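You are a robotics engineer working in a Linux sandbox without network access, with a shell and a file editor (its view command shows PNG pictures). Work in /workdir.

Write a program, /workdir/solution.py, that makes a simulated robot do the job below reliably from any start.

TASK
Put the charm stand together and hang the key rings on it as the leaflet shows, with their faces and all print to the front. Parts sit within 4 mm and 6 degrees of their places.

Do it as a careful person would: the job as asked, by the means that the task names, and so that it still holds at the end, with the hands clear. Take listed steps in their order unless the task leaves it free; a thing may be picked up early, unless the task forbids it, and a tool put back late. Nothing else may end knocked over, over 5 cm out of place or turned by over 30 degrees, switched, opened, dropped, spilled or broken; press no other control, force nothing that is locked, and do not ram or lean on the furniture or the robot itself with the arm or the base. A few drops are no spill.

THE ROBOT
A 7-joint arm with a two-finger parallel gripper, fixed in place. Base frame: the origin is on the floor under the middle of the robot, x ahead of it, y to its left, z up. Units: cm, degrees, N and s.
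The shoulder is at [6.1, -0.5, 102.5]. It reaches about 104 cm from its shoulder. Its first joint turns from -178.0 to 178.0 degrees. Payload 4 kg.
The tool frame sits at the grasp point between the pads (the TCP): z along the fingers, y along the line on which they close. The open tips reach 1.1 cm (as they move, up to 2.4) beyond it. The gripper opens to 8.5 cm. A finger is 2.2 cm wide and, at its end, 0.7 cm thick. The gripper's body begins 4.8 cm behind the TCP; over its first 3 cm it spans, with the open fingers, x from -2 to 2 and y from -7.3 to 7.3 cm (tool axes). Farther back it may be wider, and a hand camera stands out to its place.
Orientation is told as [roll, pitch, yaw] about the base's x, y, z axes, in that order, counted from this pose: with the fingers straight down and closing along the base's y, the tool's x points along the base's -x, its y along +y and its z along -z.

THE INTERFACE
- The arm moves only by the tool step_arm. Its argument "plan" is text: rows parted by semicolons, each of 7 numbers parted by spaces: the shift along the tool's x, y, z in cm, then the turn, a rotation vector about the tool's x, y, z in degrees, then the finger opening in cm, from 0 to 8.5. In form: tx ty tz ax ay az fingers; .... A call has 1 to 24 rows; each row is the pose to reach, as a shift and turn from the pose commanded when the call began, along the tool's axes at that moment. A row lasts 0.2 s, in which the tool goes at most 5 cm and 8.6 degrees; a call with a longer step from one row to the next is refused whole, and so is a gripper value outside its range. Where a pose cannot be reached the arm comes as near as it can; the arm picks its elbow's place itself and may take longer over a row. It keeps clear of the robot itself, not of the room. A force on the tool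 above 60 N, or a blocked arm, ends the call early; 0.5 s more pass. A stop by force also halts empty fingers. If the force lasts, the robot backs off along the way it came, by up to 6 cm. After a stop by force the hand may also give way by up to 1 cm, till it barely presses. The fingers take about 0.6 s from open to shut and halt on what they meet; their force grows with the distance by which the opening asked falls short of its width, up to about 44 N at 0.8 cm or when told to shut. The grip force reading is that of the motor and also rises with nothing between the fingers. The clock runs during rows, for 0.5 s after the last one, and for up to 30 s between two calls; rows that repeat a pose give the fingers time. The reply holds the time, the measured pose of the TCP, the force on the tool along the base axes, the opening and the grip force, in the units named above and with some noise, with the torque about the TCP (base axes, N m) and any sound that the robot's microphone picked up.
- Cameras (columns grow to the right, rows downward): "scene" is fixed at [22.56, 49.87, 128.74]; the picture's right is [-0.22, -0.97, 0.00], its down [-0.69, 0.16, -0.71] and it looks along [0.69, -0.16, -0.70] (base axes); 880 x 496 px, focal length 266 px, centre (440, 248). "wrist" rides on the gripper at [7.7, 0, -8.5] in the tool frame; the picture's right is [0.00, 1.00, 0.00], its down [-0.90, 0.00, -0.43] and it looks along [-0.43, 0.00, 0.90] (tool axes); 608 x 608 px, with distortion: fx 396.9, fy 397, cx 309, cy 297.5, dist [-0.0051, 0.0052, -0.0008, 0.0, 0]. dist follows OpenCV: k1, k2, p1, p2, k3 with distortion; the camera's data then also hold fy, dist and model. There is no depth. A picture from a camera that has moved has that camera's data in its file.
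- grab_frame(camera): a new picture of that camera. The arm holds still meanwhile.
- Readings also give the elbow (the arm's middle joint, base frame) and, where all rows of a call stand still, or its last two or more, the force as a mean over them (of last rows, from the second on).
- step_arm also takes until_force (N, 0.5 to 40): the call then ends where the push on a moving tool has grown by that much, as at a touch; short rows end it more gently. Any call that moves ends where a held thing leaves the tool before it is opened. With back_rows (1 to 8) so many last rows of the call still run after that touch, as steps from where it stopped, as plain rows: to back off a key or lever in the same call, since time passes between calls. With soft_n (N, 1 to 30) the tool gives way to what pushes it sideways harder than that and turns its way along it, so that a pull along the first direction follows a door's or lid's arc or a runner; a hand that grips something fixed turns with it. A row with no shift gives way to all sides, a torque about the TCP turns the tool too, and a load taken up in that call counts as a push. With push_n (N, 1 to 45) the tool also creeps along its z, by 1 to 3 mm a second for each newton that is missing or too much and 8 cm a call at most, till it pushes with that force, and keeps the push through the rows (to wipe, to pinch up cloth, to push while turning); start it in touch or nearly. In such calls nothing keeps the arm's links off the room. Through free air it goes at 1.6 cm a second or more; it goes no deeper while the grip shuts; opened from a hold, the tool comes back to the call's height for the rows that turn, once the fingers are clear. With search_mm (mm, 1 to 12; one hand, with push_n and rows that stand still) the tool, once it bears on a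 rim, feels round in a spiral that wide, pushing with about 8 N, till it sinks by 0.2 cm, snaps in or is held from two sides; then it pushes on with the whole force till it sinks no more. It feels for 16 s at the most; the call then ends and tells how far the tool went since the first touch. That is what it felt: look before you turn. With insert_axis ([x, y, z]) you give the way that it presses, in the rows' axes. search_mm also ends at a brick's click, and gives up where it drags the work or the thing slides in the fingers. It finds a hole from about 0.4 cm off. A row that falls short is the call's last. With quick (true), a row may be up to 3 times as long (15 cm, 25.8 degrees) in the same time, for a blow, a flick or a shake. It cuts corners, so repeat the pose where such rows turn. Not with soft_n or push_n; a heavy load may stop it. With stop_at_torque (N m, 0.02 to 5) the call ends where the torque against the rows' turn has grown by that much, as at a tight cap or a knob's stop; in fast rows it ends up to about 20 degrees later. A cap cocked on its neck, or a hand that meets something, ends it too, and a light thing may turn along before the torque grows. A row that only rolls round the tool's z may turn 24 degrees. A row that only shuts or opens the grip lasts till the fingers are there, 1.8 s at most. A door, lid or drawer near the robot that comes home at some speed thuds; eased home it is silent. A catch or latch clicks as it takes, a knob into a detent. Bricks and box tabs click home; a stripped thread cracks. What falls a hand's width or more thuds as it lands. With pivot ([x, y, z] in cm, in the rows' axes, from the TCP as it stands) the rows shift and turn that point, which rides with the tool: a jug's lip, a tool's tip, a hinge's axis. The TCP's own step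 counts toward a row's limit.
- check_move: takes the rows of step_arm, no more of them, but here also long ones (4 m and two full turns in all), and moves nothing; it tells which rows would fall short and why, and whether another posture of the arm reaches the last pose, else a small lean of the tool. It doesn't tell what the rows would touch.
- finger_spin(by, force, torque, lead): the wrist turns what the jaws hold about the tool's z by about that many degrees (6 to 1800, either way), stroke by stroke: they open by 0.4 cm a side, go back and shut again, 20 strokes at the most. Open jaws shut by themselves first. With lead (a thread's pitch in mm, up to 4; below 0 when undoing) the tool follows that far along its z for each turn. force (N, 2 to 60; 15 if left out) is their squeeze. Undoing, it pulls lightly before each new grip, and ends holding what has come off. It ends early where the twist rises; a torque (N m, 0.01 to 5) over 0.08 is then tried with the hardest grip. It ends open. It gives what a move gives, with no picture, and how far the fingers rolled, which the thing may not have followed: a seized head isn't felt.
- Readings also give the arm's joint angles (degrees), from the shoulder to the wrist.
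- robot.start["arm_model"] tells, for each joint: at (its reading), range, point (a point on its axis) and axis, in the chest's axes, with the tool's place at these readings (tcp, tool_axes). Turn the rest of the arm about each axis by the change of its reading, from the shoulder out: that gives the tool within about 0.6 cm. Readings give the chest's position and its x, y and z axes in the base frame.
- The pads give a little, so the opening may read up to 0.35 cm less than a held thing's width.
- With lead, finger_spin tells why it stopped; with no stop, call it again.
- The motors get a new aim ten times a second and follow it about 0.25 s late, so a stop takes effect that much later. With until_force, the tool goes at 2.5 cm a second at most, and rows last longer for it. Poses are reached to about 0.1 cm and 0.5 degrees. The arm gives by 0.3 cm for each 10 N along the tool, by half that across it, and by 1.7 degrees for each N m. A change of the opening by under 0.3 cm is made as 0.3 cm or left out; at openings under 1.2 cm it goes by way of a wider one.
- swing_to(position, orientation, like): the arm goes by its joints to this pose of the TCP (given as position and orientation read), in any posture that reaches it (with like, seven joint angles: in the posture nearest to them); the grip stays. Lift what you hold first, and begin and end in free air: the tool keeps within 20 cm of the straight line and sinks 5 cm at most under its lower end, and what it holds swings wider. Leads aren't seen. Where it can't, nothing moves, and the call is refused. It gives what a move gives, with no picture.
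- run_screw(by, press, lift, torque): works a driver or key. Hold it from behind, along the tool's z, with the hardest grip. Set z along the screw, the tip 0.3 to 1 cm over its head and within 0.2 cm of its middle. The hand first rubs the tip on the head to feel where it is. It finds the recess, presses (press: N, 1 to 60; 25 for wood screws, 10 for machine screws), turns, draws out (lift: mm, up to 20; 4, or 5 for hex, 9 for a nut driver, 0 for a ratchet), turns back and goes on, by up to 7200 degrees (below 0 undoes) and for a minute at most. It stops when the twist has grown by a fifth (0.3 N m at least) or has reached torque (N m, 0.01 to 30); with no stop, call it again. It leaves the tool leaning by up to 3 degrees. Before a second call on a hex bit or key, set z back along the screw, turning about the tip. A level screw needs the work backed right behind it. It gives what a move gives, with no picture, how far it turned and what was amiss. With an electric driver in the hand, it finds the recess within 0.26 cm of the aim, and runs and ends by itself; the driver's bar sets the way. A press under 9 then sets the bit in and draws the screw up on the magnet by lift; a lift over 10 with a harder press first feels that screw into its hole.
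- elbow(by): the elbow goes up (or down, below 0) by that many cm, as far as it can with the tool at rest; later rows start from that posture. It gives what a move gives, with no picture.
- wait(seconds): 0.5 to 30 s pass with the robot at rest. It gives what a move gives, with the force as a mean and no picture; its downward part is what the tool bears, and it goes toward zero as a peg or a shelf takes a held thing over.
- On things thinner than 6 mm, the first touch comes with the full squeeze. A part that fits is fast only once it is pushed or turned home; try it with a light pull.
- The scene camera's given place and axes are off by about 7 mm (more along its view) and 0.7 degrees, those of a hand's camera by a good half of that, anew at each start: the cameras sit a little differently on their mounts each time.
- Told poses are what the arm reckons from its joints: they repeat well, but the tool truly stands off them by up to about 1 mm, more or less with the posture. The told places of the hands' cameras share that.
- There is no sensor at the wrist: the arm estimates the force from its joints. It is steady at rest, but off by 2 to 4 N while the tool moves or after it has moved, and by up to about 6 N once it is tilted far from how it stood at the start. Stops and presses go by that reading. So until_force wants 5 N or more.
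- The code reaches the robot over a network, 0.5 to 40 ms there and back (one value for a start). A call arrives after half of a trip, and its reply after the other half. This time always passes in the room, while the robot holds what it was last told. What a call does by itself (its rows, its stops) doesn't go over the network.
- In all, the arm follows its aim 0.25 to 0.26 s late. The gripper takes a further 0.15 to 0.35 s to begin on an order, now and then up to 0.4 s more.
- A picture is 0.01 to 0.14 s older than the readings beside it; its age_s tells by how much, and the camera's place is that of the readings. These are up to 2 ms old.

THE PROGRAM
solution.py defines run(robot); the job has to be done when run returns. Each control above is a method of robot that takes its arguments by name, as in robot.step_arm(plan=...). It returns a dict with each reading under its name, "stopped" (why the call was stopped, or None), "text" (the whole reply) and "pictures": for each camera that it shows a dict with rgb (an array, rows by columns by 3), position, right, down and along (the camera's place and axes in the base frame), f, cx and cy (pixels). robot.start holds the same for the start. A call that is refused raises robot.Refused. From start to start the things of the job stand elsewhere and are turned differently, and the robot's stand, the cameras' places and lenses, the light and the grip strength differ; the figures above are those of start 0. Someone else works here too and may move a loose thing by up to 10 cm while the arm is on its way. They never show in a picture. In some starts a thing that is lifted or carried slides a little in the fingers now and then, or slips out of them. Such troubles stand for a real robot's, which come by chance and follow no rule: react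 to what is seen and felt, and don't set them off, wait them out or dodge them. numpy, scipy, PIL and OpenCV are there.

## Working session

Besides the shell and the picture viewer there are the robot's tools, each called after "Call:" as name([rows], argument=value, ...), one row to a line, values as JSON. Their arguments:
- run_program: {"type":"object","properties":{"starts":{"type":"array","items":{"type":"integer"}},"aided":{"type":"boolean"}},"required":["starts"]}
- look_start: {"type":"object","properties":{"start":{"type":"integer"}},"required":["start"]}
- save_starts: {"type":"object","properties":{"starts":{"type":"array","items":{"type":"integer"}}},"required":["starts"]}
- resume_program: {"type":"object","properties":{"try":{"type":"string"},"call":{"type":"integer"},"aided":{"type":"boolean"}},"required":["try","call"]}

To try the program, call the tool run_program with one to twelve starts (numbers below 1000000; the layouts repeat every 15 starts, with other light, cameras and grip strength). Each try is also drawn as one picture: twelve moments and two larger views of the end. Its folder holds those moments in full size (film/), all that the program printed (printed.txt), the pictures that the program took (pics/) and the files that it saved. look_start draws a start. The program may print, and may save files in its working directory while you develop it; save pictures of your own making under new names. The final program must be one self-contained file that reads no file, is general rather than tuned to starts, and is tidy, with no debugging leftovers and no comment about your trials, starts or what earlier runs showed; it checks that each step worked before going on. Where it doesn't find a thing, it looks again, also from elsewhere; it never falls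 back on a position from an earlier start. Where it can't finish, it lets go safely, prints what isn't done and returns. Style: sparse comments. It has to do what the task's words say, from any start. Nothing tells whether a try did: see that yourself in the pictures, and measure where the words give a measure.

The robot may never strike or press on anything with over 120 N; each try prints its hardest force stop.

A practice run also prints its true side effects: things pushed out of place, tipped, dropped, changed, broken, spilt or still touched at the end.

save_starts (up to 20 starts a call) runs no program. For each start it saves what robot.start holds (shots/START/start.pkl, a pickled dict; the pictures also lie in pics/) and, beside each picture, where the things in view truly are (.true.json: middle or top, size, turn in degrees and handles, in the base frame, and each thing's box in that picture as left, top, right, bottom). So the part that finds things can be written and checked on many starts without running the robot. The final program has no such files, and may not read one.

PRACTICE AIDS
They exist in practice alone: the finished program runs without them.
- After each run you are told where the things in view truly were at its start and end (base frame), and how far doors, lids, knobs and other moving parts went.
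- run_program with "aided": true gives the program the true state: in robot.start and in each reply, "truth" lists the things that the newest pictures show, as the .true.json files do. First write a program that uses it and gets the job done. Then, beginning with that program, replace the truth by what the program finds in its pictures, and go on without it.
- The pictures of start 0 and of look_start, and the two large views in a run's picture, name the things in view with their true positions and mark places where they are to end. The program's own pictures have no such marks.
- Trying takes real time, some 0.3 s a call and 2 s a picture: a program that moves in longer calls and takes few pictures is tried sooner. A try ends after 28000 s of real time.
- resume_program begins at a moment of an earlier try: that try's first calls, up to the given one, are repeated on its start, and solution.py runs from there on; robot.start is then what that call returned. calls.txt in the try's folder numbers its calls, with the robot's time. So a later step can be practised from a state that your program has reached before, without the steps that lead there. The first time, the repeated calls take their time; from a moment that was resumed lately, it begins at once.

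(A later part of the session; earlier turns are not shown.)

```bash
cd /workdir && cat dev/src/c_view.py dev/src/c2_find.py
```

```text
# ---------------------------------------------------------------- pictures

DOWNWARD = np.diag([-1.0, 1.0, -1.0])


def tool_frame(reading):
    R = Rotation.from_euler('xyz', reading['orientation'], degrees=True).as_matrix()
    return frame(reading['position'], R @ DOWNWARD)


class View:
    """A picture with its camera. `mount` is the camera's true frame within its told one."""

    def __init__(self, pic, tool, width, mount=None):
        u, _, vt = np.linalg.svd(np.array([pic['right'], pic['down'], pic['along']], float).T)
        self.told = frame(pic['position'], u @ vt)
        self.tool, self.width = tool, width
        self.f = np.array([pic['f'], pic.get('fy', pic['f'])])
        self.centre = np.array([pic['cx'], pic['cy']])
        self.dist = np.asarray(pic.get('dist', np.zeros(5)), float)
        self.rgb = np.ascontiguousarray(pic['rgb'][..., :3])
        self.smooth = cv2.GaussianBlur(self.rgb.astype(np.float32), (0, 0), 0.6)
        self.size = np.array(self.rgb.shape[1::-1])
        self.cast = np.ones(3, np.float32)
        self.remount(np.eye(4) if mount is None else mount)

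    def remount(self, mount):
        self.mount = mount
        self.hand = hand_depth(self)

    @property
    def cam(self):
        return self.told @ self.mount

    @property
    def eye(self):
        return self.cam[:3, 3]

    def pixels(self, Q):
        """Pixels of points given in the camera's frame."""
        z = np.maximum(Q[..., 2], 1e-3)
        x, y = np.clip(Q[..., 0] / z, -3, 3), np.clip(Q[..., 1] / z, -3, 3)
        k1, k2, p1, p2, k3 = self.dist[:5]
        r = np.minimum(x * x + y * y, 2.0)
        g = 1 + r * (k1 + r * (k2 + r * k3))
        uv = np.stack([x * g + 2 * p1 * x * y + p2 * (r + 2 * x * x),
                       y * g + p1 * (r + 2 * y * y) + 2 * p2 * x * y], -1)
        return uv * self.f + self.centre + PIXEL_ORIGIN

    def project(self, P):
        return self.pixels(carry(inv(self.cam), P))

    def rays(self, uv):
        uv = np.asarray(uv, float)
        Q = np.concatenate([(uv - self.centre) / self.f, np.ones(uv.shape[:-1] + (1,))], -1)
        for _ in range(2):
            Q[..., :2] += (uv - self.pixels(Q)) / self.f
        return Q @ self.cam[:3, :3].T

    def on_level(self, uv, z):
        d = self.rays(uv)
        return self.eye + d * (z - self.eye[2]) / np.minimum(d[..., 2:], -1e-3)

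    def open_at(self, uv, depth=1e3):
        """Which pixels lie in the picture and, at that depth, are not behind the hand."""
        inside = ((uv > 3) & (uv < self.size - 4)).all(-1)
        ij = np.clip(np.rint(uv), 0, self.size - 1).astype(int)
        return inside & (self.hand[ij[..., 1], ij[..., 0]] > depth)

    def sample(self, uv, image=None):
        image = self.smooth if image is None else image
        grid = uv.reshape(uv.shape[0], -1, 2).astype(np.float32)
        out = cv2.remap(image, grid[..., 0], grid[..., 1], cv2.INTER_LINEAR, borderMode=cv2.BORDER_REPLICATE)
        return out.reshape(uv.shape[:-1] + image.shape[2:])


def in_sight(view, shape, T, others):
    """The visible edge samples: their indices, pixels, directions, spacings in pixels and depths."""
    P = carry(T, shape.P)
    uv = view.project(P)
    along = view.project(P + 0.05 * shape.T @ T[:3, :3].T) - uv
    step = norm(along) / 0.05 * shape.pitch
    depth = (P - view.eye) @ view.cam[:3, 2]
    ok = (view.open_at(uv, depth) | shape.on_hand) & (step > 0.4) & (depth > 1)
    for U, boxes in [(T, shape.boxes), *others]:
        if len(boxes) and ok.any():
            ok[ok] = ~blocked(view.eye, P[ok], U, boxes)
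    t = along[ok] / norm(along[ok])[:, None]
    return np.flatnonzero(ok), uv[ok], t, step[ok], depth[ok]


def sweep(view, shape, T, moves, others=()):
    """How well the shape lies on the picture's edges after each of the moves, from 0 to 1."""
    i, _, t, step, depth = in_sight(view, shape, T, others)
    if not len(i):
        return np.zeros(len(moves))
    n = t[:, ::-1] * (-1, 1)
    uv = view.project(np.einsum('mab,nb->mna', moves[:, :3, :3], carry(T, shape.P[i])) + moves[:, None, :3, 3])
    uv += n * (shape.R[i] * view.f[0] / depth)[:, None]
    a, b = (np.log(view.sample(uv + 2 * side * n) + 20) for side in (-1, 1))
    contrast = np.abs(a - b).max(2) * view.open_at(uv, depth)
    weight = np.minimum(step / 2.5, 1) / np.maximum(np.bincount(shape.edge[i])[shape.edge[i]], 3) ** 0.75
    return (contrast / (contrast + 0.12)) @ weight / weight.sum()


def find_edges(view, shape, T, reach, others=()):
    """Looks across each visible edge sample for the picture's edge.

    Gives the samples' indices, the pixels found, the normals, and how plainly each was and could be seen."""
    i, uv, t, step, depth = in_sight(view, shape, T, others)
    if not len(i):
        return i, np.zeros((0, 2)), np.zeros((0, 2)), np.zeros(0), np.zeros(0)
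    n = t[:, ::-1] * (-1, 1)
    dark = np.sign(((view.project(carry(T, shape.P[i] + 0.05 * shape.D[i])) - uv) * n).sum(1))
    flank = n * (shape.R[i] * view.f[0] / depth)[:, None]
    uv = uv + flank
    s = np.arange(-reach - 2, reach + 2.01, 0.5)
    grid = uv[:, None, None] + s[:, None, None] * n[:, None, None] + np.array([-1.0, 0, 1])[:, None] * t[:, None, None]
    colour = view.sample(grid).mean(2)
    slope = (colour[:, 2:] - colour[:, :-2]) / (40 + colour[:, 1:-1].mean(2, keepdims=True)) * 100
    light = slope.mean(2)
    strength = np.sqrt(light ** 2 + 4 * ((slope - light[..., None]) ** 2).mean(2))
    strength[light * dark[:, None] > 0] = 0
    s = s[2:-2]
    a, b, c = strength[:, :-2], strength[:, 1:-1], strength[:, 2:]
    score = np.where((b >= a) & (b > c) & (b > 2.0), np.sqrt(b) / (1 + (s / (0.6 * reach)) ** 2), 0)
    k, row = score.argmax(1), np.arange(len(i))
    a, b, c = a[row, k], b[row, k], c[row, k]
    found = uv + n * (s[k] + 0.25 * (a - c) / np.minimum(a - 2 * b + c, -1e-6))[:, None]
    weight = (score[row, k] > 0) * (view.open_at(found, depth) | shape.on_hand) * np.minimum(b / 6, 1)

    # Parallel edges of the shape that nearly coincide in the picture can't be told apart.
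    d = uv[:, None] - uv[None]
    across, lengthwise = np.abs((d * n[:, None]).sum(2)), np.abs((d * t[:, None]).sum(2))
    twin = (across < 2.5) & (lengthwise < step[:, None]) & (np.abs(t @ t.T) > 0.9)
    twin &= shape.edge[i][:, None] != shape.edge[i]
    worth = np.minimum(step / 2.5, 1) * np.where(twin.any(1), 0.15, 1.0)
    return i, found - flank, n, weight * worth, worth


class Fit:
    """Fits parameters x so that shapes lie on the edges of pictures.

    `scene(x)` lists (view, shape, the shape's frame, the camera's frame, others that hide it).
    `spread` is how far each parameter is expected to lie from zero."""

    def __init__(self, scene, spread, reaches=(6, 4, 2.5, 2), start=None):
        spread = np.asarray(spread, float)
        self.x = np.zeros(len(spread)) if start is None else np.array(start, float)
        for reach in reaches:
            self.matches = [find_edges(v, s, v.cam @ inv(cam) @ T, reach, others)
                            for v, s, T, cam, others in scene(self.x)]
            weight = np.concatenate([m[3] for m in self.matches])
            r = self.misses(scene, self.x)
            J = np.stack([(self.misses(scene, self.x + 1e-3 * e) - r) * 1e3 for e in np.eye(len(spread))], 1)
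            d = np.zeros(len(spread))
            for soft in np.geomspace(0.8, 0.22, 6) * reach:
                w = weight / (1 + ((r + J @ d) / soft) ** 2) ** 2
                H = J.T @ (J * w[:, None]) + np.diag(1 / spread ** 2)
                d = -np.linalg.solve(H, J.T @ (w * r) + (self.x / spread ** 2))
            self.x = self.x + d
        self.doubt = np.sqrt(np.diag(np.linalg.inv(H)))

        # The share of the visible edges that were found in place; a long edge counts little more than a short one.
        worth, slack = [], []
        for (v, s, T, cam, _), (i, *_, plain) in zip(scene(self.x), self.matches):
            worth.append(plain / np.sqrt(np.maximum(np.bincount(s.edge[i], plain)[s.edge[i]], 3)))
            slack.append(np.clip(0.06 * v.f[0] / norm(carry(T, s.P[i]) - cam[:3, 3]), 1, 2.5))
        worth, hit = np.concatenate(worth), (np.abs(r + J @ d) < np.concatenate(slack)) & (weight > 0)
        self.seen, self.share = len(hit), worth @ hit / (worth.sum() + 0.1)

    def misses(self, scene, x):
        return np.concatenate([((v.pixels(carry(inv(cam) @ T, s.P[i])) - found) * n).sum(1)
                               for (v, s, T, cam, _), (i, found, n, *_) in zip(scene(x), self.matches)])


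# ---------------------------------------------------------------- finding things

HUES = {'orange': (8, 32), 'yellow': (36, 62), 'green': (95, 158), 'teal': (158, 190), 'blue': (198, 235),
        'pink': (318, 353), 'red': (340, 368)}


def settle(views, shape, T, spread=(1, 1, 0.1, 0.01, 0.01, 4), reaches=(9, 6, 4, 2.5, 2.5), others=(), axes=None):
    """The frame near T in which the shape fits the pictures best, and that fit.

    `spread` counts along and about `axes`, by default the room's at T's origin."""
    axes = frame(T[:3, 3]) if axes is None else axes
    within = inv(axes) @ T
    fit = Fit(lambda x: [(v, shape, axes @ nudge(x) @ within, v.cam, others) for v in views], spread, reaches)
    return axes @ nudge(fit.x) @ within, fit


def steps_grid(**spans):
    """All steps with these shifts (x, y, z) and turns (a, b, c)."""
    return np.array(list(itertools.product(*[spans.get(name, [0.0]) for name in 'xyzabc'])))


def hunt(view, shape, T, spread, steps, others=(), axes=None, enough=1.0):
    """Like `settle`, but also from the most promising of the steps along and about the axes."""
    axes = frame(T[:3, 3]) if axes is None else axes
    best = settle([view], shape, T, spread, (6, 4, 2.5, 2.5), others, axes)
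    if best[1].share >= enough:
        return best
    moves = np.tile(np.eye(4), (len(steps), 1, 1))
    moves[:, :3, :3], moves[:, :3, 3] = Rotation.from_rotvec(steps[:, 3:], degrees=True).as_matrix(), steps[:, :3]
    moves = axes @ moves @ inv(axes)
    score = np.concatenate([sweep(view, shape, T, part, others) for part in np.array_split(moves, len(moves) // 800 + 1)])
    least, seen = best[1].share + 0.06, best[1].seen
    for _ in range(6):
        k = score.argmax()
        score[norm((steps - steps[k]) / (0.25, 0.25, 0.25, 2, 2, 2)) < 1] = 0
        U, fit = settle([view], shape, moves[k] @ T, spread, (4, 2.5, 2.5), others, moves[k] @ axes)
        if fit.share > least and fit.seen > 0.4 * seen:
            best, least = (U, fit), fit.share
    return best


def tinted(view, colour, least=0.4):
    """Where the picture has that strong colour."""
    h, s, v = cv2.split(cv2.cvtColor(view.smooth / 255 / view.cast, cv2.COLOR_RGB2HSV))
    lo, hi = HUES[colour]
    return (((h - lo) % 360 <= hi - lo) & (s > least) & (v > 0.08)).astype(np.float32)


class Plan:
    """Level maps of what pictures show, as seen from above."""

    def __init__(self, views, middle=(56, 18), radius=64, cell=0.3):
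        self.views, self.cell = views, cell
        self.size = cv2.getOptimalDFTSize(int(2 * radius / cell))
        self.corner = np.array(middle[:2]) - cell * self.size / 2
        self.grid = self.corner + cell * np.moveaxis(np.mgrid[:self.size, :self.size], 0, -1)
        self.spectra = {}

    def mean(self, z, layer):
        """The mean over the pictures of `layer(view, pixels)` at that height."""
        total, count = 0, 0
        for v in self.views:
            uv = v.project(np.dstack([self.grid, np.full(self.grid.shape[:2], z)]))
            seen = cv2.erode(v.open_at(uv).astype(np.uint8), np.ones((3, 3)))
            total, count = total + layer(v, uv) * seen, count + seen
        return total / np.maximum(count, 1)

    @staticmethod
    def grain(view, uv):
        """Edges as complex numbers: twice their normal's angle, with a length from 0 to 1."""
        c = np.log(view.sample(uv) + 12)
        c = 2.5 * c - 1.5 * c.mean(2, keepdims=True)
        g = (cv2.Scharr(c, -1, 0, 1) + 1j * cv2.Scharr(c, -1, 1, 0)) / 32
        return (g * g).mean(2) / ((np.abs(g) ** 2).mean(2) + 0.06 ** 2)

    def spectrum(self, z):
        if z not in self.spectra:
            self.spectra[z] = fft.fft2(self.mean(z, self.grain).astype(np.complex64))
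        return self.spectra[z]

    def peaks(self, score, count, apart=2.0):
        score, out = score.copy(), []
        for _ in range(count):
            i = np.unravel_index(score.argmax(), score.shape)
            out.append((score[i], self.grid[i]))
            cv2.circle(score, (int(i[1]), int(i[0])), int(apart / self.cell), -9, -1)
        return out

    def guesses(self, shape, rest, yaws, count, where=1.0):
        """Likely frames of a shape that stands as in `rest`, but shifted and turned, by its upper edges."""
        P, T = carry(rest, shape.P), shape.T @ rest[:3, :3].T
        top = (np.abs(T[:, 2]) < 0.1) & ~blocked(rest[:3, 3] + 1e4 * Z, P + 0.1 * Z, rest, shape.boxes, 0.02)
        P, T = P[top], T[top]
        spot = (P[:, 0] - rest[0, 3] + 1j * (P[:, 1] - rest[1, 3])) / self.cell
        sense = -(T[:, 0] + 1j * T[:, 1]) ** 2
        weight = 1 - 0.5 * (sense * sense.mean().conj()).real
        levels = np.round(P[:, 2] / 0.3) * 0.3
        found = []
        for yaw in yaws:
            spin, total = np.exp(1j * np.radians(yaw)), 0
            for z in np.unique(levels):
                at, kernel = spot[levels == z] * spin, np.zeros((self.size, self.size), np.complex64)
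                np.add.at(kernel, (np.rint(at.real).astype(int), np.rint(at.imag).astype(int)),
                          (weight * sense)[levels == z] * spin ** 2)
                total = total + self.spectrum(z) * fft.fft2(kernel).conj()
            score = fft.ifft2(total).real / weight.sum() * where
            found += [(s, frame((*xy, rest[2, 3]), turn(Z * yaw) @ rest[:3, :3])) for s, xy in self.peaks(score, 3)]
        kept = []
        for s, T in sorted(found, key=lambda f: -f[0]):
            if len(kept) < count and all(norm(gap(T, U)[:3]) > 2 or norm(gap(T, U)[3:]) > 12 for U in kept):
                kept.append(T)
        return kept


def best_fit(views, shape, guesses, least, others=()):
    """The frame that fits best among those near the guesses, or None."""
    fits = [settle(views, shape, T, reaches=(6, 4, 2.5), others=others) for T in guesses]
    fits = [(fit.share, T) for T, fit in fits if fit.seen > 0.2 * len(shape.P) and fit.share > least]
    return settle(views, shape, max(fits, key=lambda f: f[0])[1], others=others)[0] if fits else None


def both_ways(frames):
    return [T @ frame(R=turn(Z * a)) for T in frames for a in (0, 180)]


def lens_shift(views, pads, lens):
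    """The shift of the camera from `lens` (its frame on the tool) that puts the pads on their edges."""
    light = [cv2.GaussianBlur(np.log(v.smooth.mean(2) + 20), (0, 0), 1.5) for v in views]
    slope = np.mean([np.clip(np.stack(np.gradient(m)[::-1], -1), -0.08, 0.08) for m in light], 0)
    span = np.arange(-1.4, 1.41, 0.07)
    shifts = np.stack(np.meshgrid(span, span, 1.3 * span[::2]), -1).reshape(-1, 1, 3)
    view, Q = views[0], carry(inv(lens), pads.P)
    along = view.pixels(carry(inv(lens), pads.P + 0.05 * pads.T)) - view.pixels(Q)
    n = along[:, ::-1] * (-1, 1) / norm(along)[:, None]
    n *= -np.sign(((view.pixels(carry(inv(lens), pads.P + 0.05 * pads.D)) - view.pixels(Q)) * n).sum(1))[:, None]
    uv = view.pixels(Q - shifts).transpose(1, 0, 2)
    score = np.concatenate([(view.sample(part, slope) * n[:, None]).sum(2) for part in np.array_split(uv, 4, 1)], 1)
    return shifts[sum(score[pads.edge == e].mean(0) for e in np.unique(pads.edge)).argmax(), 0]


def calibrate(views):
    """Finds how the camera truly sits from the base and the open finger pads, or None if the base isn't seen.

    Gives the camera's frame within its told one and within the true tool frame."""
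    pads = pad_shape(views[0].width)
    lens = LENS @ nudge(np.mean([gap(LENS, inv(v.tool) @ v.told) for v in views], 0))

    def scene(base, x):
        T = base @ nudge([x[9], x[10], x[11], 0, 0, x[12]])
        return [item for v in views for item in ((v, pads, v.told @ inv(lens) @ frame(x[6:9]), v.told @ nudge(x), ()),
                                                 (v, BASE, T, v.told @ nudge(x), ()))]

    start = np.r_[lens_shift(views, pads, lens), np.zeros(10)]
    for v in views:
        v.remount(nudge(start))
    spread = [0.6] * 3 + [0.5] * 3 + [0.02] * 3 + [1, 1, 0.1, 2]
    fits = [Fit(lambda x: scene(T, x), spread, (10, 8, 6, 4, 2.5, 2), start)
            for T in both_ways(Plan(views).guesses(BASE, flat(0, 0, 0), range(0, 180, 2), 2))]
    fit = max(fits, key=lambda f: f.share)
    if fit.share < 0.65:
        return None
    for v in views:
        v.remount(nudge(fit.x))
    return nudge(fit.x), frame(-fit.x[6:9]) @ lens @ nudge(fit.x)
```

```bash
cd /workdir && cat dev/src/d_arm.py dev/src/e_world.py dev/src/e2_ways.py
```

```text
# ---------------------------------------------------------------- the arm

SHOULDER = np.array([6.0, 0.0, 102.5])
WRIST_BACK, UPPER_ARM, FOREARM = 31.0, 42.08, 31.43
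REACH = (24.8, 72.0)
LENS = frame((7.7, 0, -8.45), np.array([[0, -0.9027, -0.4303], [1, 0, 0], [0, -0.4303, 0.9027]]))


def aim(p, azimuth, tilt):
    """Tool frame at p: fingers leaning by `tilt` from straight down towards `azimuth`, camera uppermost."""
    return frame(p, turn(Z * azimuth) @ turn(Y * (180 - tilt)) @ np.diag([-1.0, -1.0, 1.0]))


def aim_eye(eye, azimuth, tilt):
    T = aim((0, 0, 0), azimuth, tilt)
    return frame(eye - carry(T, LENS[:3, 3])) @ T


def bearing(p):
    return np.degrees(np.arctan2(p[1] - SHOULDER[1], p[0] - SHOULDER[0]))


def reach_margin(T):
    """By how much (cm) the arm, elbow up, can take that tool frame; below 0 if it can't."""
    wrist = T[:3, 3] - WRIST_BACK * T[:3, 2] - SHOULDER
    d = norm(wrist)
    way = wrist / d
    up = Z - way * way[2]
    a = np.arccos(np.clip((d * d + FOREARM ** 2 - UPPER_ARM ** 2) / (2 * d * FOREARM), -1, 1))
    bend = np.degrees(np.arccos(np.clip((way * np.cos(a) - up / norm(up) * np.sin(a)) @ T[:3, 2], -1, 1)))
    return min(REACH[1] - d, d - REACH[0], (112 - bend) / 3)


def between(A, B, t):
    return A @ nudge(gap(A, B) * t)


class Chain:
    """The arm's joints, to foresee the postures that a path leads to."""

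    def __init__(self, start):
        model = start['arm_model']
        chest = frame(start['chest position'], np.array(start['chest axes']).T)
        self.at, self.range = np.array(model['at']), np.array(model['range'])
        self.points, self.axes = carry(chest, model['point']), np.array(model['axis']) @ chest[:3, :3].T
        self.tool = chest @ frame(model['tcp'], np.array(model['tool_axes']).T)

    def pose(self, q):
        G, points, axes = np.eye(4), [], []
        for p, axis, angle in zip(self.points, self.axes, q - self.at):
            points.append(carry(G, p))
            axes.append(G[:3, :3] @ axis)
            R = turn(axis * angle)
            G = G @ frame(p - R @ p, R)
        return G @ self.tool, np.array(points), np.array(axes)

    def follow(self, q, poses):
        """Joint angles and points at each pose, as the joints move the least."""
        angles, joints = [], []
        for goal in poses:
            T, points, axes = self.pose(q)
            J = np.r_[np.cross(axes, T[:3, 3] - points).T / 100, axes.T]
            error = np.r_[(goal[:3, 3] - T[:3, 3]) / 100, np.radians(turn_of(goal[:3, :3] @ T[:3, :3].T))]
            q = q + np.degrees(J.T @ np.linalg.solve(J @ J.T + 1e-4 * np.eye(6), error))
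            angles.append(q)
            joints.append(points)
        return np.array(angles), np.array(joints)

    def posture(self, T, side):
        """Joint angles for T with the elbow up (0) or some way to the left (1) or right (-1)."""
        q = np.array([bearing(T[:3, 3]) + 60 * side, 40 * abs(side), 70 * side, 95, -40 * side, 60, 10 * side])
        return self.follow(q, [between(self.pose(q)[0], T, min(t, 1)) for t in np.arange(0.1, 1.4, 0.1)])[0][-1]


class Arm:
    """Moves and pictures. `T` is where the tool truly is by the camera's reckoning."""

    def __init__(self, robot):
        self.robot, self.chain = robot, Chain(robot.start)
        self.parent, self.root, self.seat = None, self, np.eye(4)
        self.mount, self.lens, self.bias, self.cast = np.eye(4), None, np.eye(4), np.ones(3, np.float32)
        self.note(robot.start)
        self.grip = min(self.width, 8.5)

    def note(self, reading):
        self.told = tool_frame(reading)
        self.aimed = self.told
        self.width = reading['width']
        self.force = np.array(reading['ft_force'], float)
        self.q, self.text = np.array(reading['joint angles'], float), reading['text']
        return reading

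    @property
    def T(self):
        return self.told @ self.bias

    def rows(self, poses, free=True, **options):
        """Rows count from the pose last aimed at; in free air that reckoning is drawn towards the readings."""
        plan = '; '.join(' '.join('%.3f' % v for v in (*gap(self.aimed @ self.bias, T), self.grip)) for T in poses)
        reading = self.note(self.robot.step_arm(plan=plan, **options))
        aimed = poses[-1] @ inv(self.bias)
        d = gap(aimed, self.told)
        if not (reading['stopped'] or 'push_n' in options or 'out of reach' in self.text):
            resting = free and len(poses) > 2 and np.allclose(poses[-1], poses[-3])
            self.aimed = between(aimed, self.told, resting * (0.3 if norm(d[:3]) < 0.15 and norm(d[3:]) < 0.55 else 0.9))
        return reading

    def trace(self, waypoints, step, angle):
        """Rows along the waypoints, starting and ending gently."""
        points = [self.aimed @ self.bias, *waypoints]
        gaps = [gap(A, B) for A, B in zip(points, points[1:])]
        ends = np.r_[0, np.cumsum([max(norm(d[:3]) / step, norm(d[3:]) / angle, 1e-6) for d in gaps])]
        pace = np.ones(1)
        while pace.sum() < ends[-1]:
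            i = np.arange(len(pace) + 1)
            pace = np.minimum(1.0, 0.4 * (1 + np.minimum(i, i[::-1])))
        out = []
        for s in np.cumsum(pace) / pace.sum() * ends[-1]:
            k = min(np.searchsorted(ends, s, 'right'), len(gaps)) - 1
            out.append(points[k] @ nudge(gaps[k] * (s - ends[k]) / (ends[k + 1] - ends[k])))
        return out

    def move(self, *waypoints, step=4.0, angle=7.0, rest=2, free=True, **options):
        """True if the move ran to its end."""
        poses = self.trace(waypoints, step, angle)
        poses += poses[-1:] * rest
        while poses:
            count = len(poses) if len(poses) <= 22 else min(22, len(poses) - 4)
            part, poses = poses[:count], poses[count:]
            d = gap(self.aimed @ self.bias, part[0])
            if norm(d[:3]) > 4.9 or norm(d[3:]) > 8.5:
                part.insert(0, part[0] @ nudge(gap(part[0], self.aimed @ self.bias) / 2))
            if self.rows(part, free, **options)['stopped'] or norm(gap(self.T, part[-1])[:3]) > 2.5:
                return False
        return True

    def fingers(self, opening):
        self.grip = opening
        self.rows([self.aimed @ self.bias] * 3, free=False)

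    def swing(self, T, posture):
        orientation = Rotation.from_matrix(T[:3, :3] @ DOWNWARD).as_euler('xyz', degrees=True).tolist()
        self.note(self.robot.swing_to(position=T[:3, 3].tolist(), orientation=orientation, like=posture.tolist()))

    def picture(self):
        view = View(self.robot.grab_frame(camera='wrist')['pictures']['wrist'], self.told, self.width, self.mount)
        view.cast = self.cast
        if self.lens is not None:
            view.tool = view.cam @ inv(self.lens)
            view.remount(self.mount)
            self.bias = inv(self.told) @ view.tool
        return view


# ---------------------------------------------------------------- the table and what is on it

class Thing:
    """A shape whose frame is kept relative to what carries it."""

    def __init__(self, name, shape, local=None, parent=None, colour=None):
        self.name, self.shape, self.local, self.parent, self.colour = name, shape, local, parent, colour

    @property
    def T(self):
        return self.local if self.parent is None else self.parent.T @ self.local

    @property
    def root(self):
        return self if self.parent is None else self.parent.root

    @property
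    def known(self):
        return self.root.T is not None

    @property
    def seat(self):
        """Its frame within its root's."""
        return np.eye(4) if self.parent is None else self.parent.seat @ self.local

    def put(self, T, parent=None):
        self.parent, self.local = parent, T if parent is None else inv(parent.T) @ T


class World:
    def __init__(self):
        self.things = []

    def add(self, *args, **options):
        self.things.append(Thing(*args, **options))
        return self.things[-1]

    def family(self, root):
        return [t for t in self.things if t.root is root]

    def whole(self, root):
        """The shape of a thing with all that it carries."""
        return group([(t.shape, t.seat) for t in self.family(root)])

    def solids(self, without=()):
        return [(t.T, t.shape.boxes) for t in self.things if t not in without and t.known]


def distances(solids, P, r):
    """How far spheres are from the solids and the table, up to 4 cm."""
    least = np.minimum(P[..., 2] - r - TABLE, 4.0)
    for T, boxes in solids:
        lo, hi = (boxes[:, 0] - boxes[:, 1]).min(0), (boxes[:, 0] + boxes[:, 1]).max(0)
        near = norm(P - carry(T, (lo + hi) / 2)) - r - norm(hi - lo) / 2 < least
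        if near.any():
            least[near] = np.minimum(least[near], box_distance(P[near], T, boxes) - (r + 0 * least)[near])
    return least


def clearance(solids, balls, poses):
    """For each pose, the least distance of the spheres, given in the tool's frame."""
    return distances(solids, np.array([carry(T, balls[:, :3]) for T in poses]), balls[:, 3]).min(1)


def path_poses(waypoints, step=1.0):
    poses = [waypoints[0]]
    for A, B in zip(waypoints, waypoints[1:]):
        d = gap(A, B)
        count = int(np.ceil((norm(d[:3]) + 0.25 * norm(d[3:])) / step + 1e-6))
        poses += [A @ nudge(d * (i + 1) / count) for i in range(count)]
    return poses


def raised(T, z):
    """T lifted to that height, and drawn in if the arm's reach asks for it."""
    T = shift(z=max(0, z - T[2, 3])) @ T
    for _ in range(30):
        wrist = T[:3, 3] - WRIST_BACK * T[:3, 2] - SHOULDER
        if norm(wrist) < REACH[1]:
            break
        T = frame(-heading(bearing(wrist + SHOULDER))) @ T
    return T


def span(poses):
    """The way gone at each pose, a degree counting as a quarter of a centimetre."""
    steps = [gap(A, B) for A, B in zip(poses, poses[1:])]
    return np.cumsum([0] + [norm(d[:3]) + 0.25 * norm(d[3:]) for d in steps])


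def route(solids, balls, start, goal, margin=2.5):
    """Waypoints from start to goal that keep clear and within reach."""
    options = [[goal]]
    for out, back in itertools.product((0, 7), repeat=2):
        first, last = start @ shift(z=-out), goal @ shift(z=-back)
        for z in np.arange(min(first[2, 3], last[2, 3]), 124, 4):
            A, B = raised(first, z), raised(last, z)
            middle = between(A, B, 0.5)
            outward = heading(bearing(middle[:3, 3]))
            options += [[first, A, frame(outward * d) @ middle, B, last, goal] for d in (0, -7, 7, -14)]
    ends = 0.8 * clearance(solids, balls, [start, goal]) - 0.05
    reach = min(0, reach_margin(start), reach_margin(goal)) - 0.3
    best = -np.inf, None
    for waypoints in sorted(options, key=lambda option: span([start, *option])[-1]):
        if min(map(reach_margin, path_poses([start, *waypoints], 6))) < reach:
            continue
        poses = path_poses([start, *waypoints], 2)
        gone = span(poses)
        need = np.minimum(margin, np.minimum(ends[0] + 0.15 * gone, ends[1] + 0.15 * (gone[-1] - gone)))
        spare = (clearance(solids, balls, poses) - need).min()
        if spare >= 0:
            return waypoints
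        best = max(best, (spare, waypoints), key=lambda b: b[0])
    if best[0] < -1.2:
        raise Trouble('there is no clear way for the arm')
    return best[1]


# ---------------------------------------------------------------- ways to take and set a part

STANDOFF = 7.0
LOOSE = 1.5


def pinch(point, azimuth, tilt, width, inset):
    """Tool frame whose pads, at that opening, meet `point` at `inset` behind their tips."""
    return aim(point, azimuth, tilt) @ shift(z=inset - tip_reach(width))


def low_pinch(floor, azimuth, tilt, width, inset):
    """A pinch on the z axis whose lowest corner is at `floor`."""
    height = floor + inset * np.cos(np.radians(tilt)) + 0.95 * np.sin(np.radians(tilt))
    return pinch(Z * height, azimuth, tilt, width, inset)


class Way:
    """A grasp, in the part's frame, and the part's frames within the base's on its way in.

    The hand comes from `standoff` and closes at `take`, which differs from the grasp where the reach is short.
    Where the part catches, it is rocked by the `sways`."""

    def __init__(self, grasp, width, play, path, cost, sways=(), standoff=None, askew=0):
        self.grasp, self.width, self.opening, self.path, self.cost = grasp, width, width + play, path, cost
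        self.sways, self.release = sways, width + (0.9 if len(sways) else 0.35)
        self.take = grasp @ frame(R=turn(X * askew))
        self.standoff = self.take @ shift(z=-STANDOFF) if standoff is None else standoff

    def taking(self, start):
        standoff, take = start @ self.standoff, start @ self.take
        return [standoff, between(standoff, take, 0.5), take, shift(z=3.5) @ take]

    def setting(self, base):
        placed = [base @ T @ self.grasp for T in self.path]
        return placed + [placed[-1] @ shift(z=-STANDOFF)]

    def merit(self, shape, start, base, solids):
        """Above 0 if the hand can do it; grows with the room and the reach that are left."""
        taking, setting = self.taking(start), self.setting(base)
        reach = min(map(reach_margin, taking + setting))
        own = (box_distance(carry(self.grasp, BODY_BALLS[:, :3]), np.eye(4), shape.boxes) - BODY_BALLS[:, 3]).min()
        if reach < 0 or own < 0.3:
            return min(reach, own - 0.3) - 0.3
        wide = hand_balls(self.opening)
        margin = min(1.5, reach, clearance(solids, wide[PAD_BALLS:], taking).min(),
                     clearance(solids, wide[:PAD_BALLS], taking).min() * 8 + 1,
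                     clearance(solids, hand_balls(self.width + 0.4)[PAD_BALLS:], setting).min())
        return margin if margin < 0 else margin / (1 + self.cost)


def figure_eight(along, across, rounds):
    """Rockings of growing width."""
    phase = np.linspace(0, 2 * np.pi, 23)[:, None]
    return [width * (np.sin(phase) * along + np.sin(2 * phase) * across) for width in 0.17 * np.arange(1, rounds + 1)]


PANEL_SWAYS = figure_eight((1, 0, 0, 0, 0, 0), (0, 0.3, 0, 0, 0, 0), 2)
BOARD_SWAYS = figure_eight((1, 0, 0, 0, 0, 0), (0, 0, 0, 0, 0, 4), 6)
SMALL_SWAYS = figure_eight((0, 1, 0, 0, 0, 0), (0.7, 0, 0, 0, 0, 0), 3)


def from_above(grasp, seat, depth):
    hover = shift(z=depth + LOOSE) @ seat
    return [hover @ frame(-4 * grasp[:3, 2]), hover, shift(z=depth + 0.3) @ seat, seat]


def heel_first(grasp, seat):
    """The tab's far corner dips into the slot and slides to its end; then the panel comes upright."""
    steps = [(-0.4, TAB + 0.3, 6), (-0.4, TAB - 0.45, 6), (0.12, TAB - 0.45, 6), (0.06, TAB - 0.55, 0)]
    tipped = [seat @ frame((0, 3.5 + y, z), turn(X * -tip)) @ shift(y=-3.5) for y, z, tip in steps]
    return from_above(grasp, seat, TAB)[:2] + tipped + [seat]


def onto_peg(seat, lean):
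    """The ring passes the peg's head on its axis, and then sinks onto it; it leans about where it will bear."""
    steps = [(-5.5, 0.25, HANG + 1.0), (-2.2, 0.25, HANG), (-0.1, 0.2, HANG), (0, 0.05, 0.05)]
    bearing_z = RING_Z + RING_R
    return [seat @ frame((x, y, bearing_z + z), turn(X * lean)) @ shift(z=-bearing_z) for y, x, z in steps]


def ways(shape, seat):
    if shape is PANEL:
        for (tilt, height), askew in itertools.product(((50, 7.5), (60, 8.5), (40, 10.5)), (0, -2, 2, -4, 4, -6, 6, -8, 8)):
            grasp = pinch((0, -3.0, height), 90, tilt, 2 * HALF, 1.3)
            yield Way(grasp, 2 * HALF, 2.0, heel_first(grasp, seat), abs(tilt - 50) / 40 + askew ** 2, PANEL_SWAYS, None, askew)
    elif shape is RAIL or shape is HEADER:
        for azimuth, tilt in itertools.product((0, 180), (10, 18, 26, 34, 42, 50)):
            grasp = low_pinch(1.35 if shape is RAIL else HEADER_TOP - 3.0, azimuth, tilt, 2 * HALF, 1.0)
            yield Way(grasp, 2 * HALF, 1.2, from_above(grasp, seat, LAP), abs(tilt - 28) / 40, BOARD_SWAYS)
    elif shape is TAG:
        for tilt in (30, 40, 50):
            grasp = low_pinch(2.1, 90, tilt, 5.0, 1.0)
            yield Way(grasp, 5.0, 1.4, from_above(grasp, seat, TAG_DEPTH), abs(tilt - 40) / 40, SMALL_SWAYS)
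    elif shape is DISH:
        for tilt, azimuth, spin in itertools.product((25, 35, 45, 55, 65), range(-75, 91, 15), range(30, 121, 15)):
            grasp = low_pinch(RECESS_DEPTH + 0.3, azimuth, tilt, 2 * DISH_R, 0.7)
            path = from_above(grasp, seat @ frame(R=turn(Z * (spin - azimuth))), RECESS_DEPTH)
            yield Way(grasp, 2 * DISH_R, 1.6, path, abs(tilt - 33) / 40 + abs(spin - 80) / 100 + abs(azimuth - 10) / 300, SMALL_SWAYS)
    else:
        for tilt, hanging in itertools.product((42, 36, 30, 25, 20, 17, 14, 11, 8), (42, 36, 30)):
            width, floor = (3.77, 1.3) if shape is CAT else (4.03, 1.55)
            grasp, lean = shift(y=-0.4) @ low_pinch(floor, 90, tilt, width, 0.6), max(0, hanging - tilt)
            yield Way(grasp, width, 1.0, onto_peg(seat, lean), lean / 30, (), shift(z=6) @ grasp)
```

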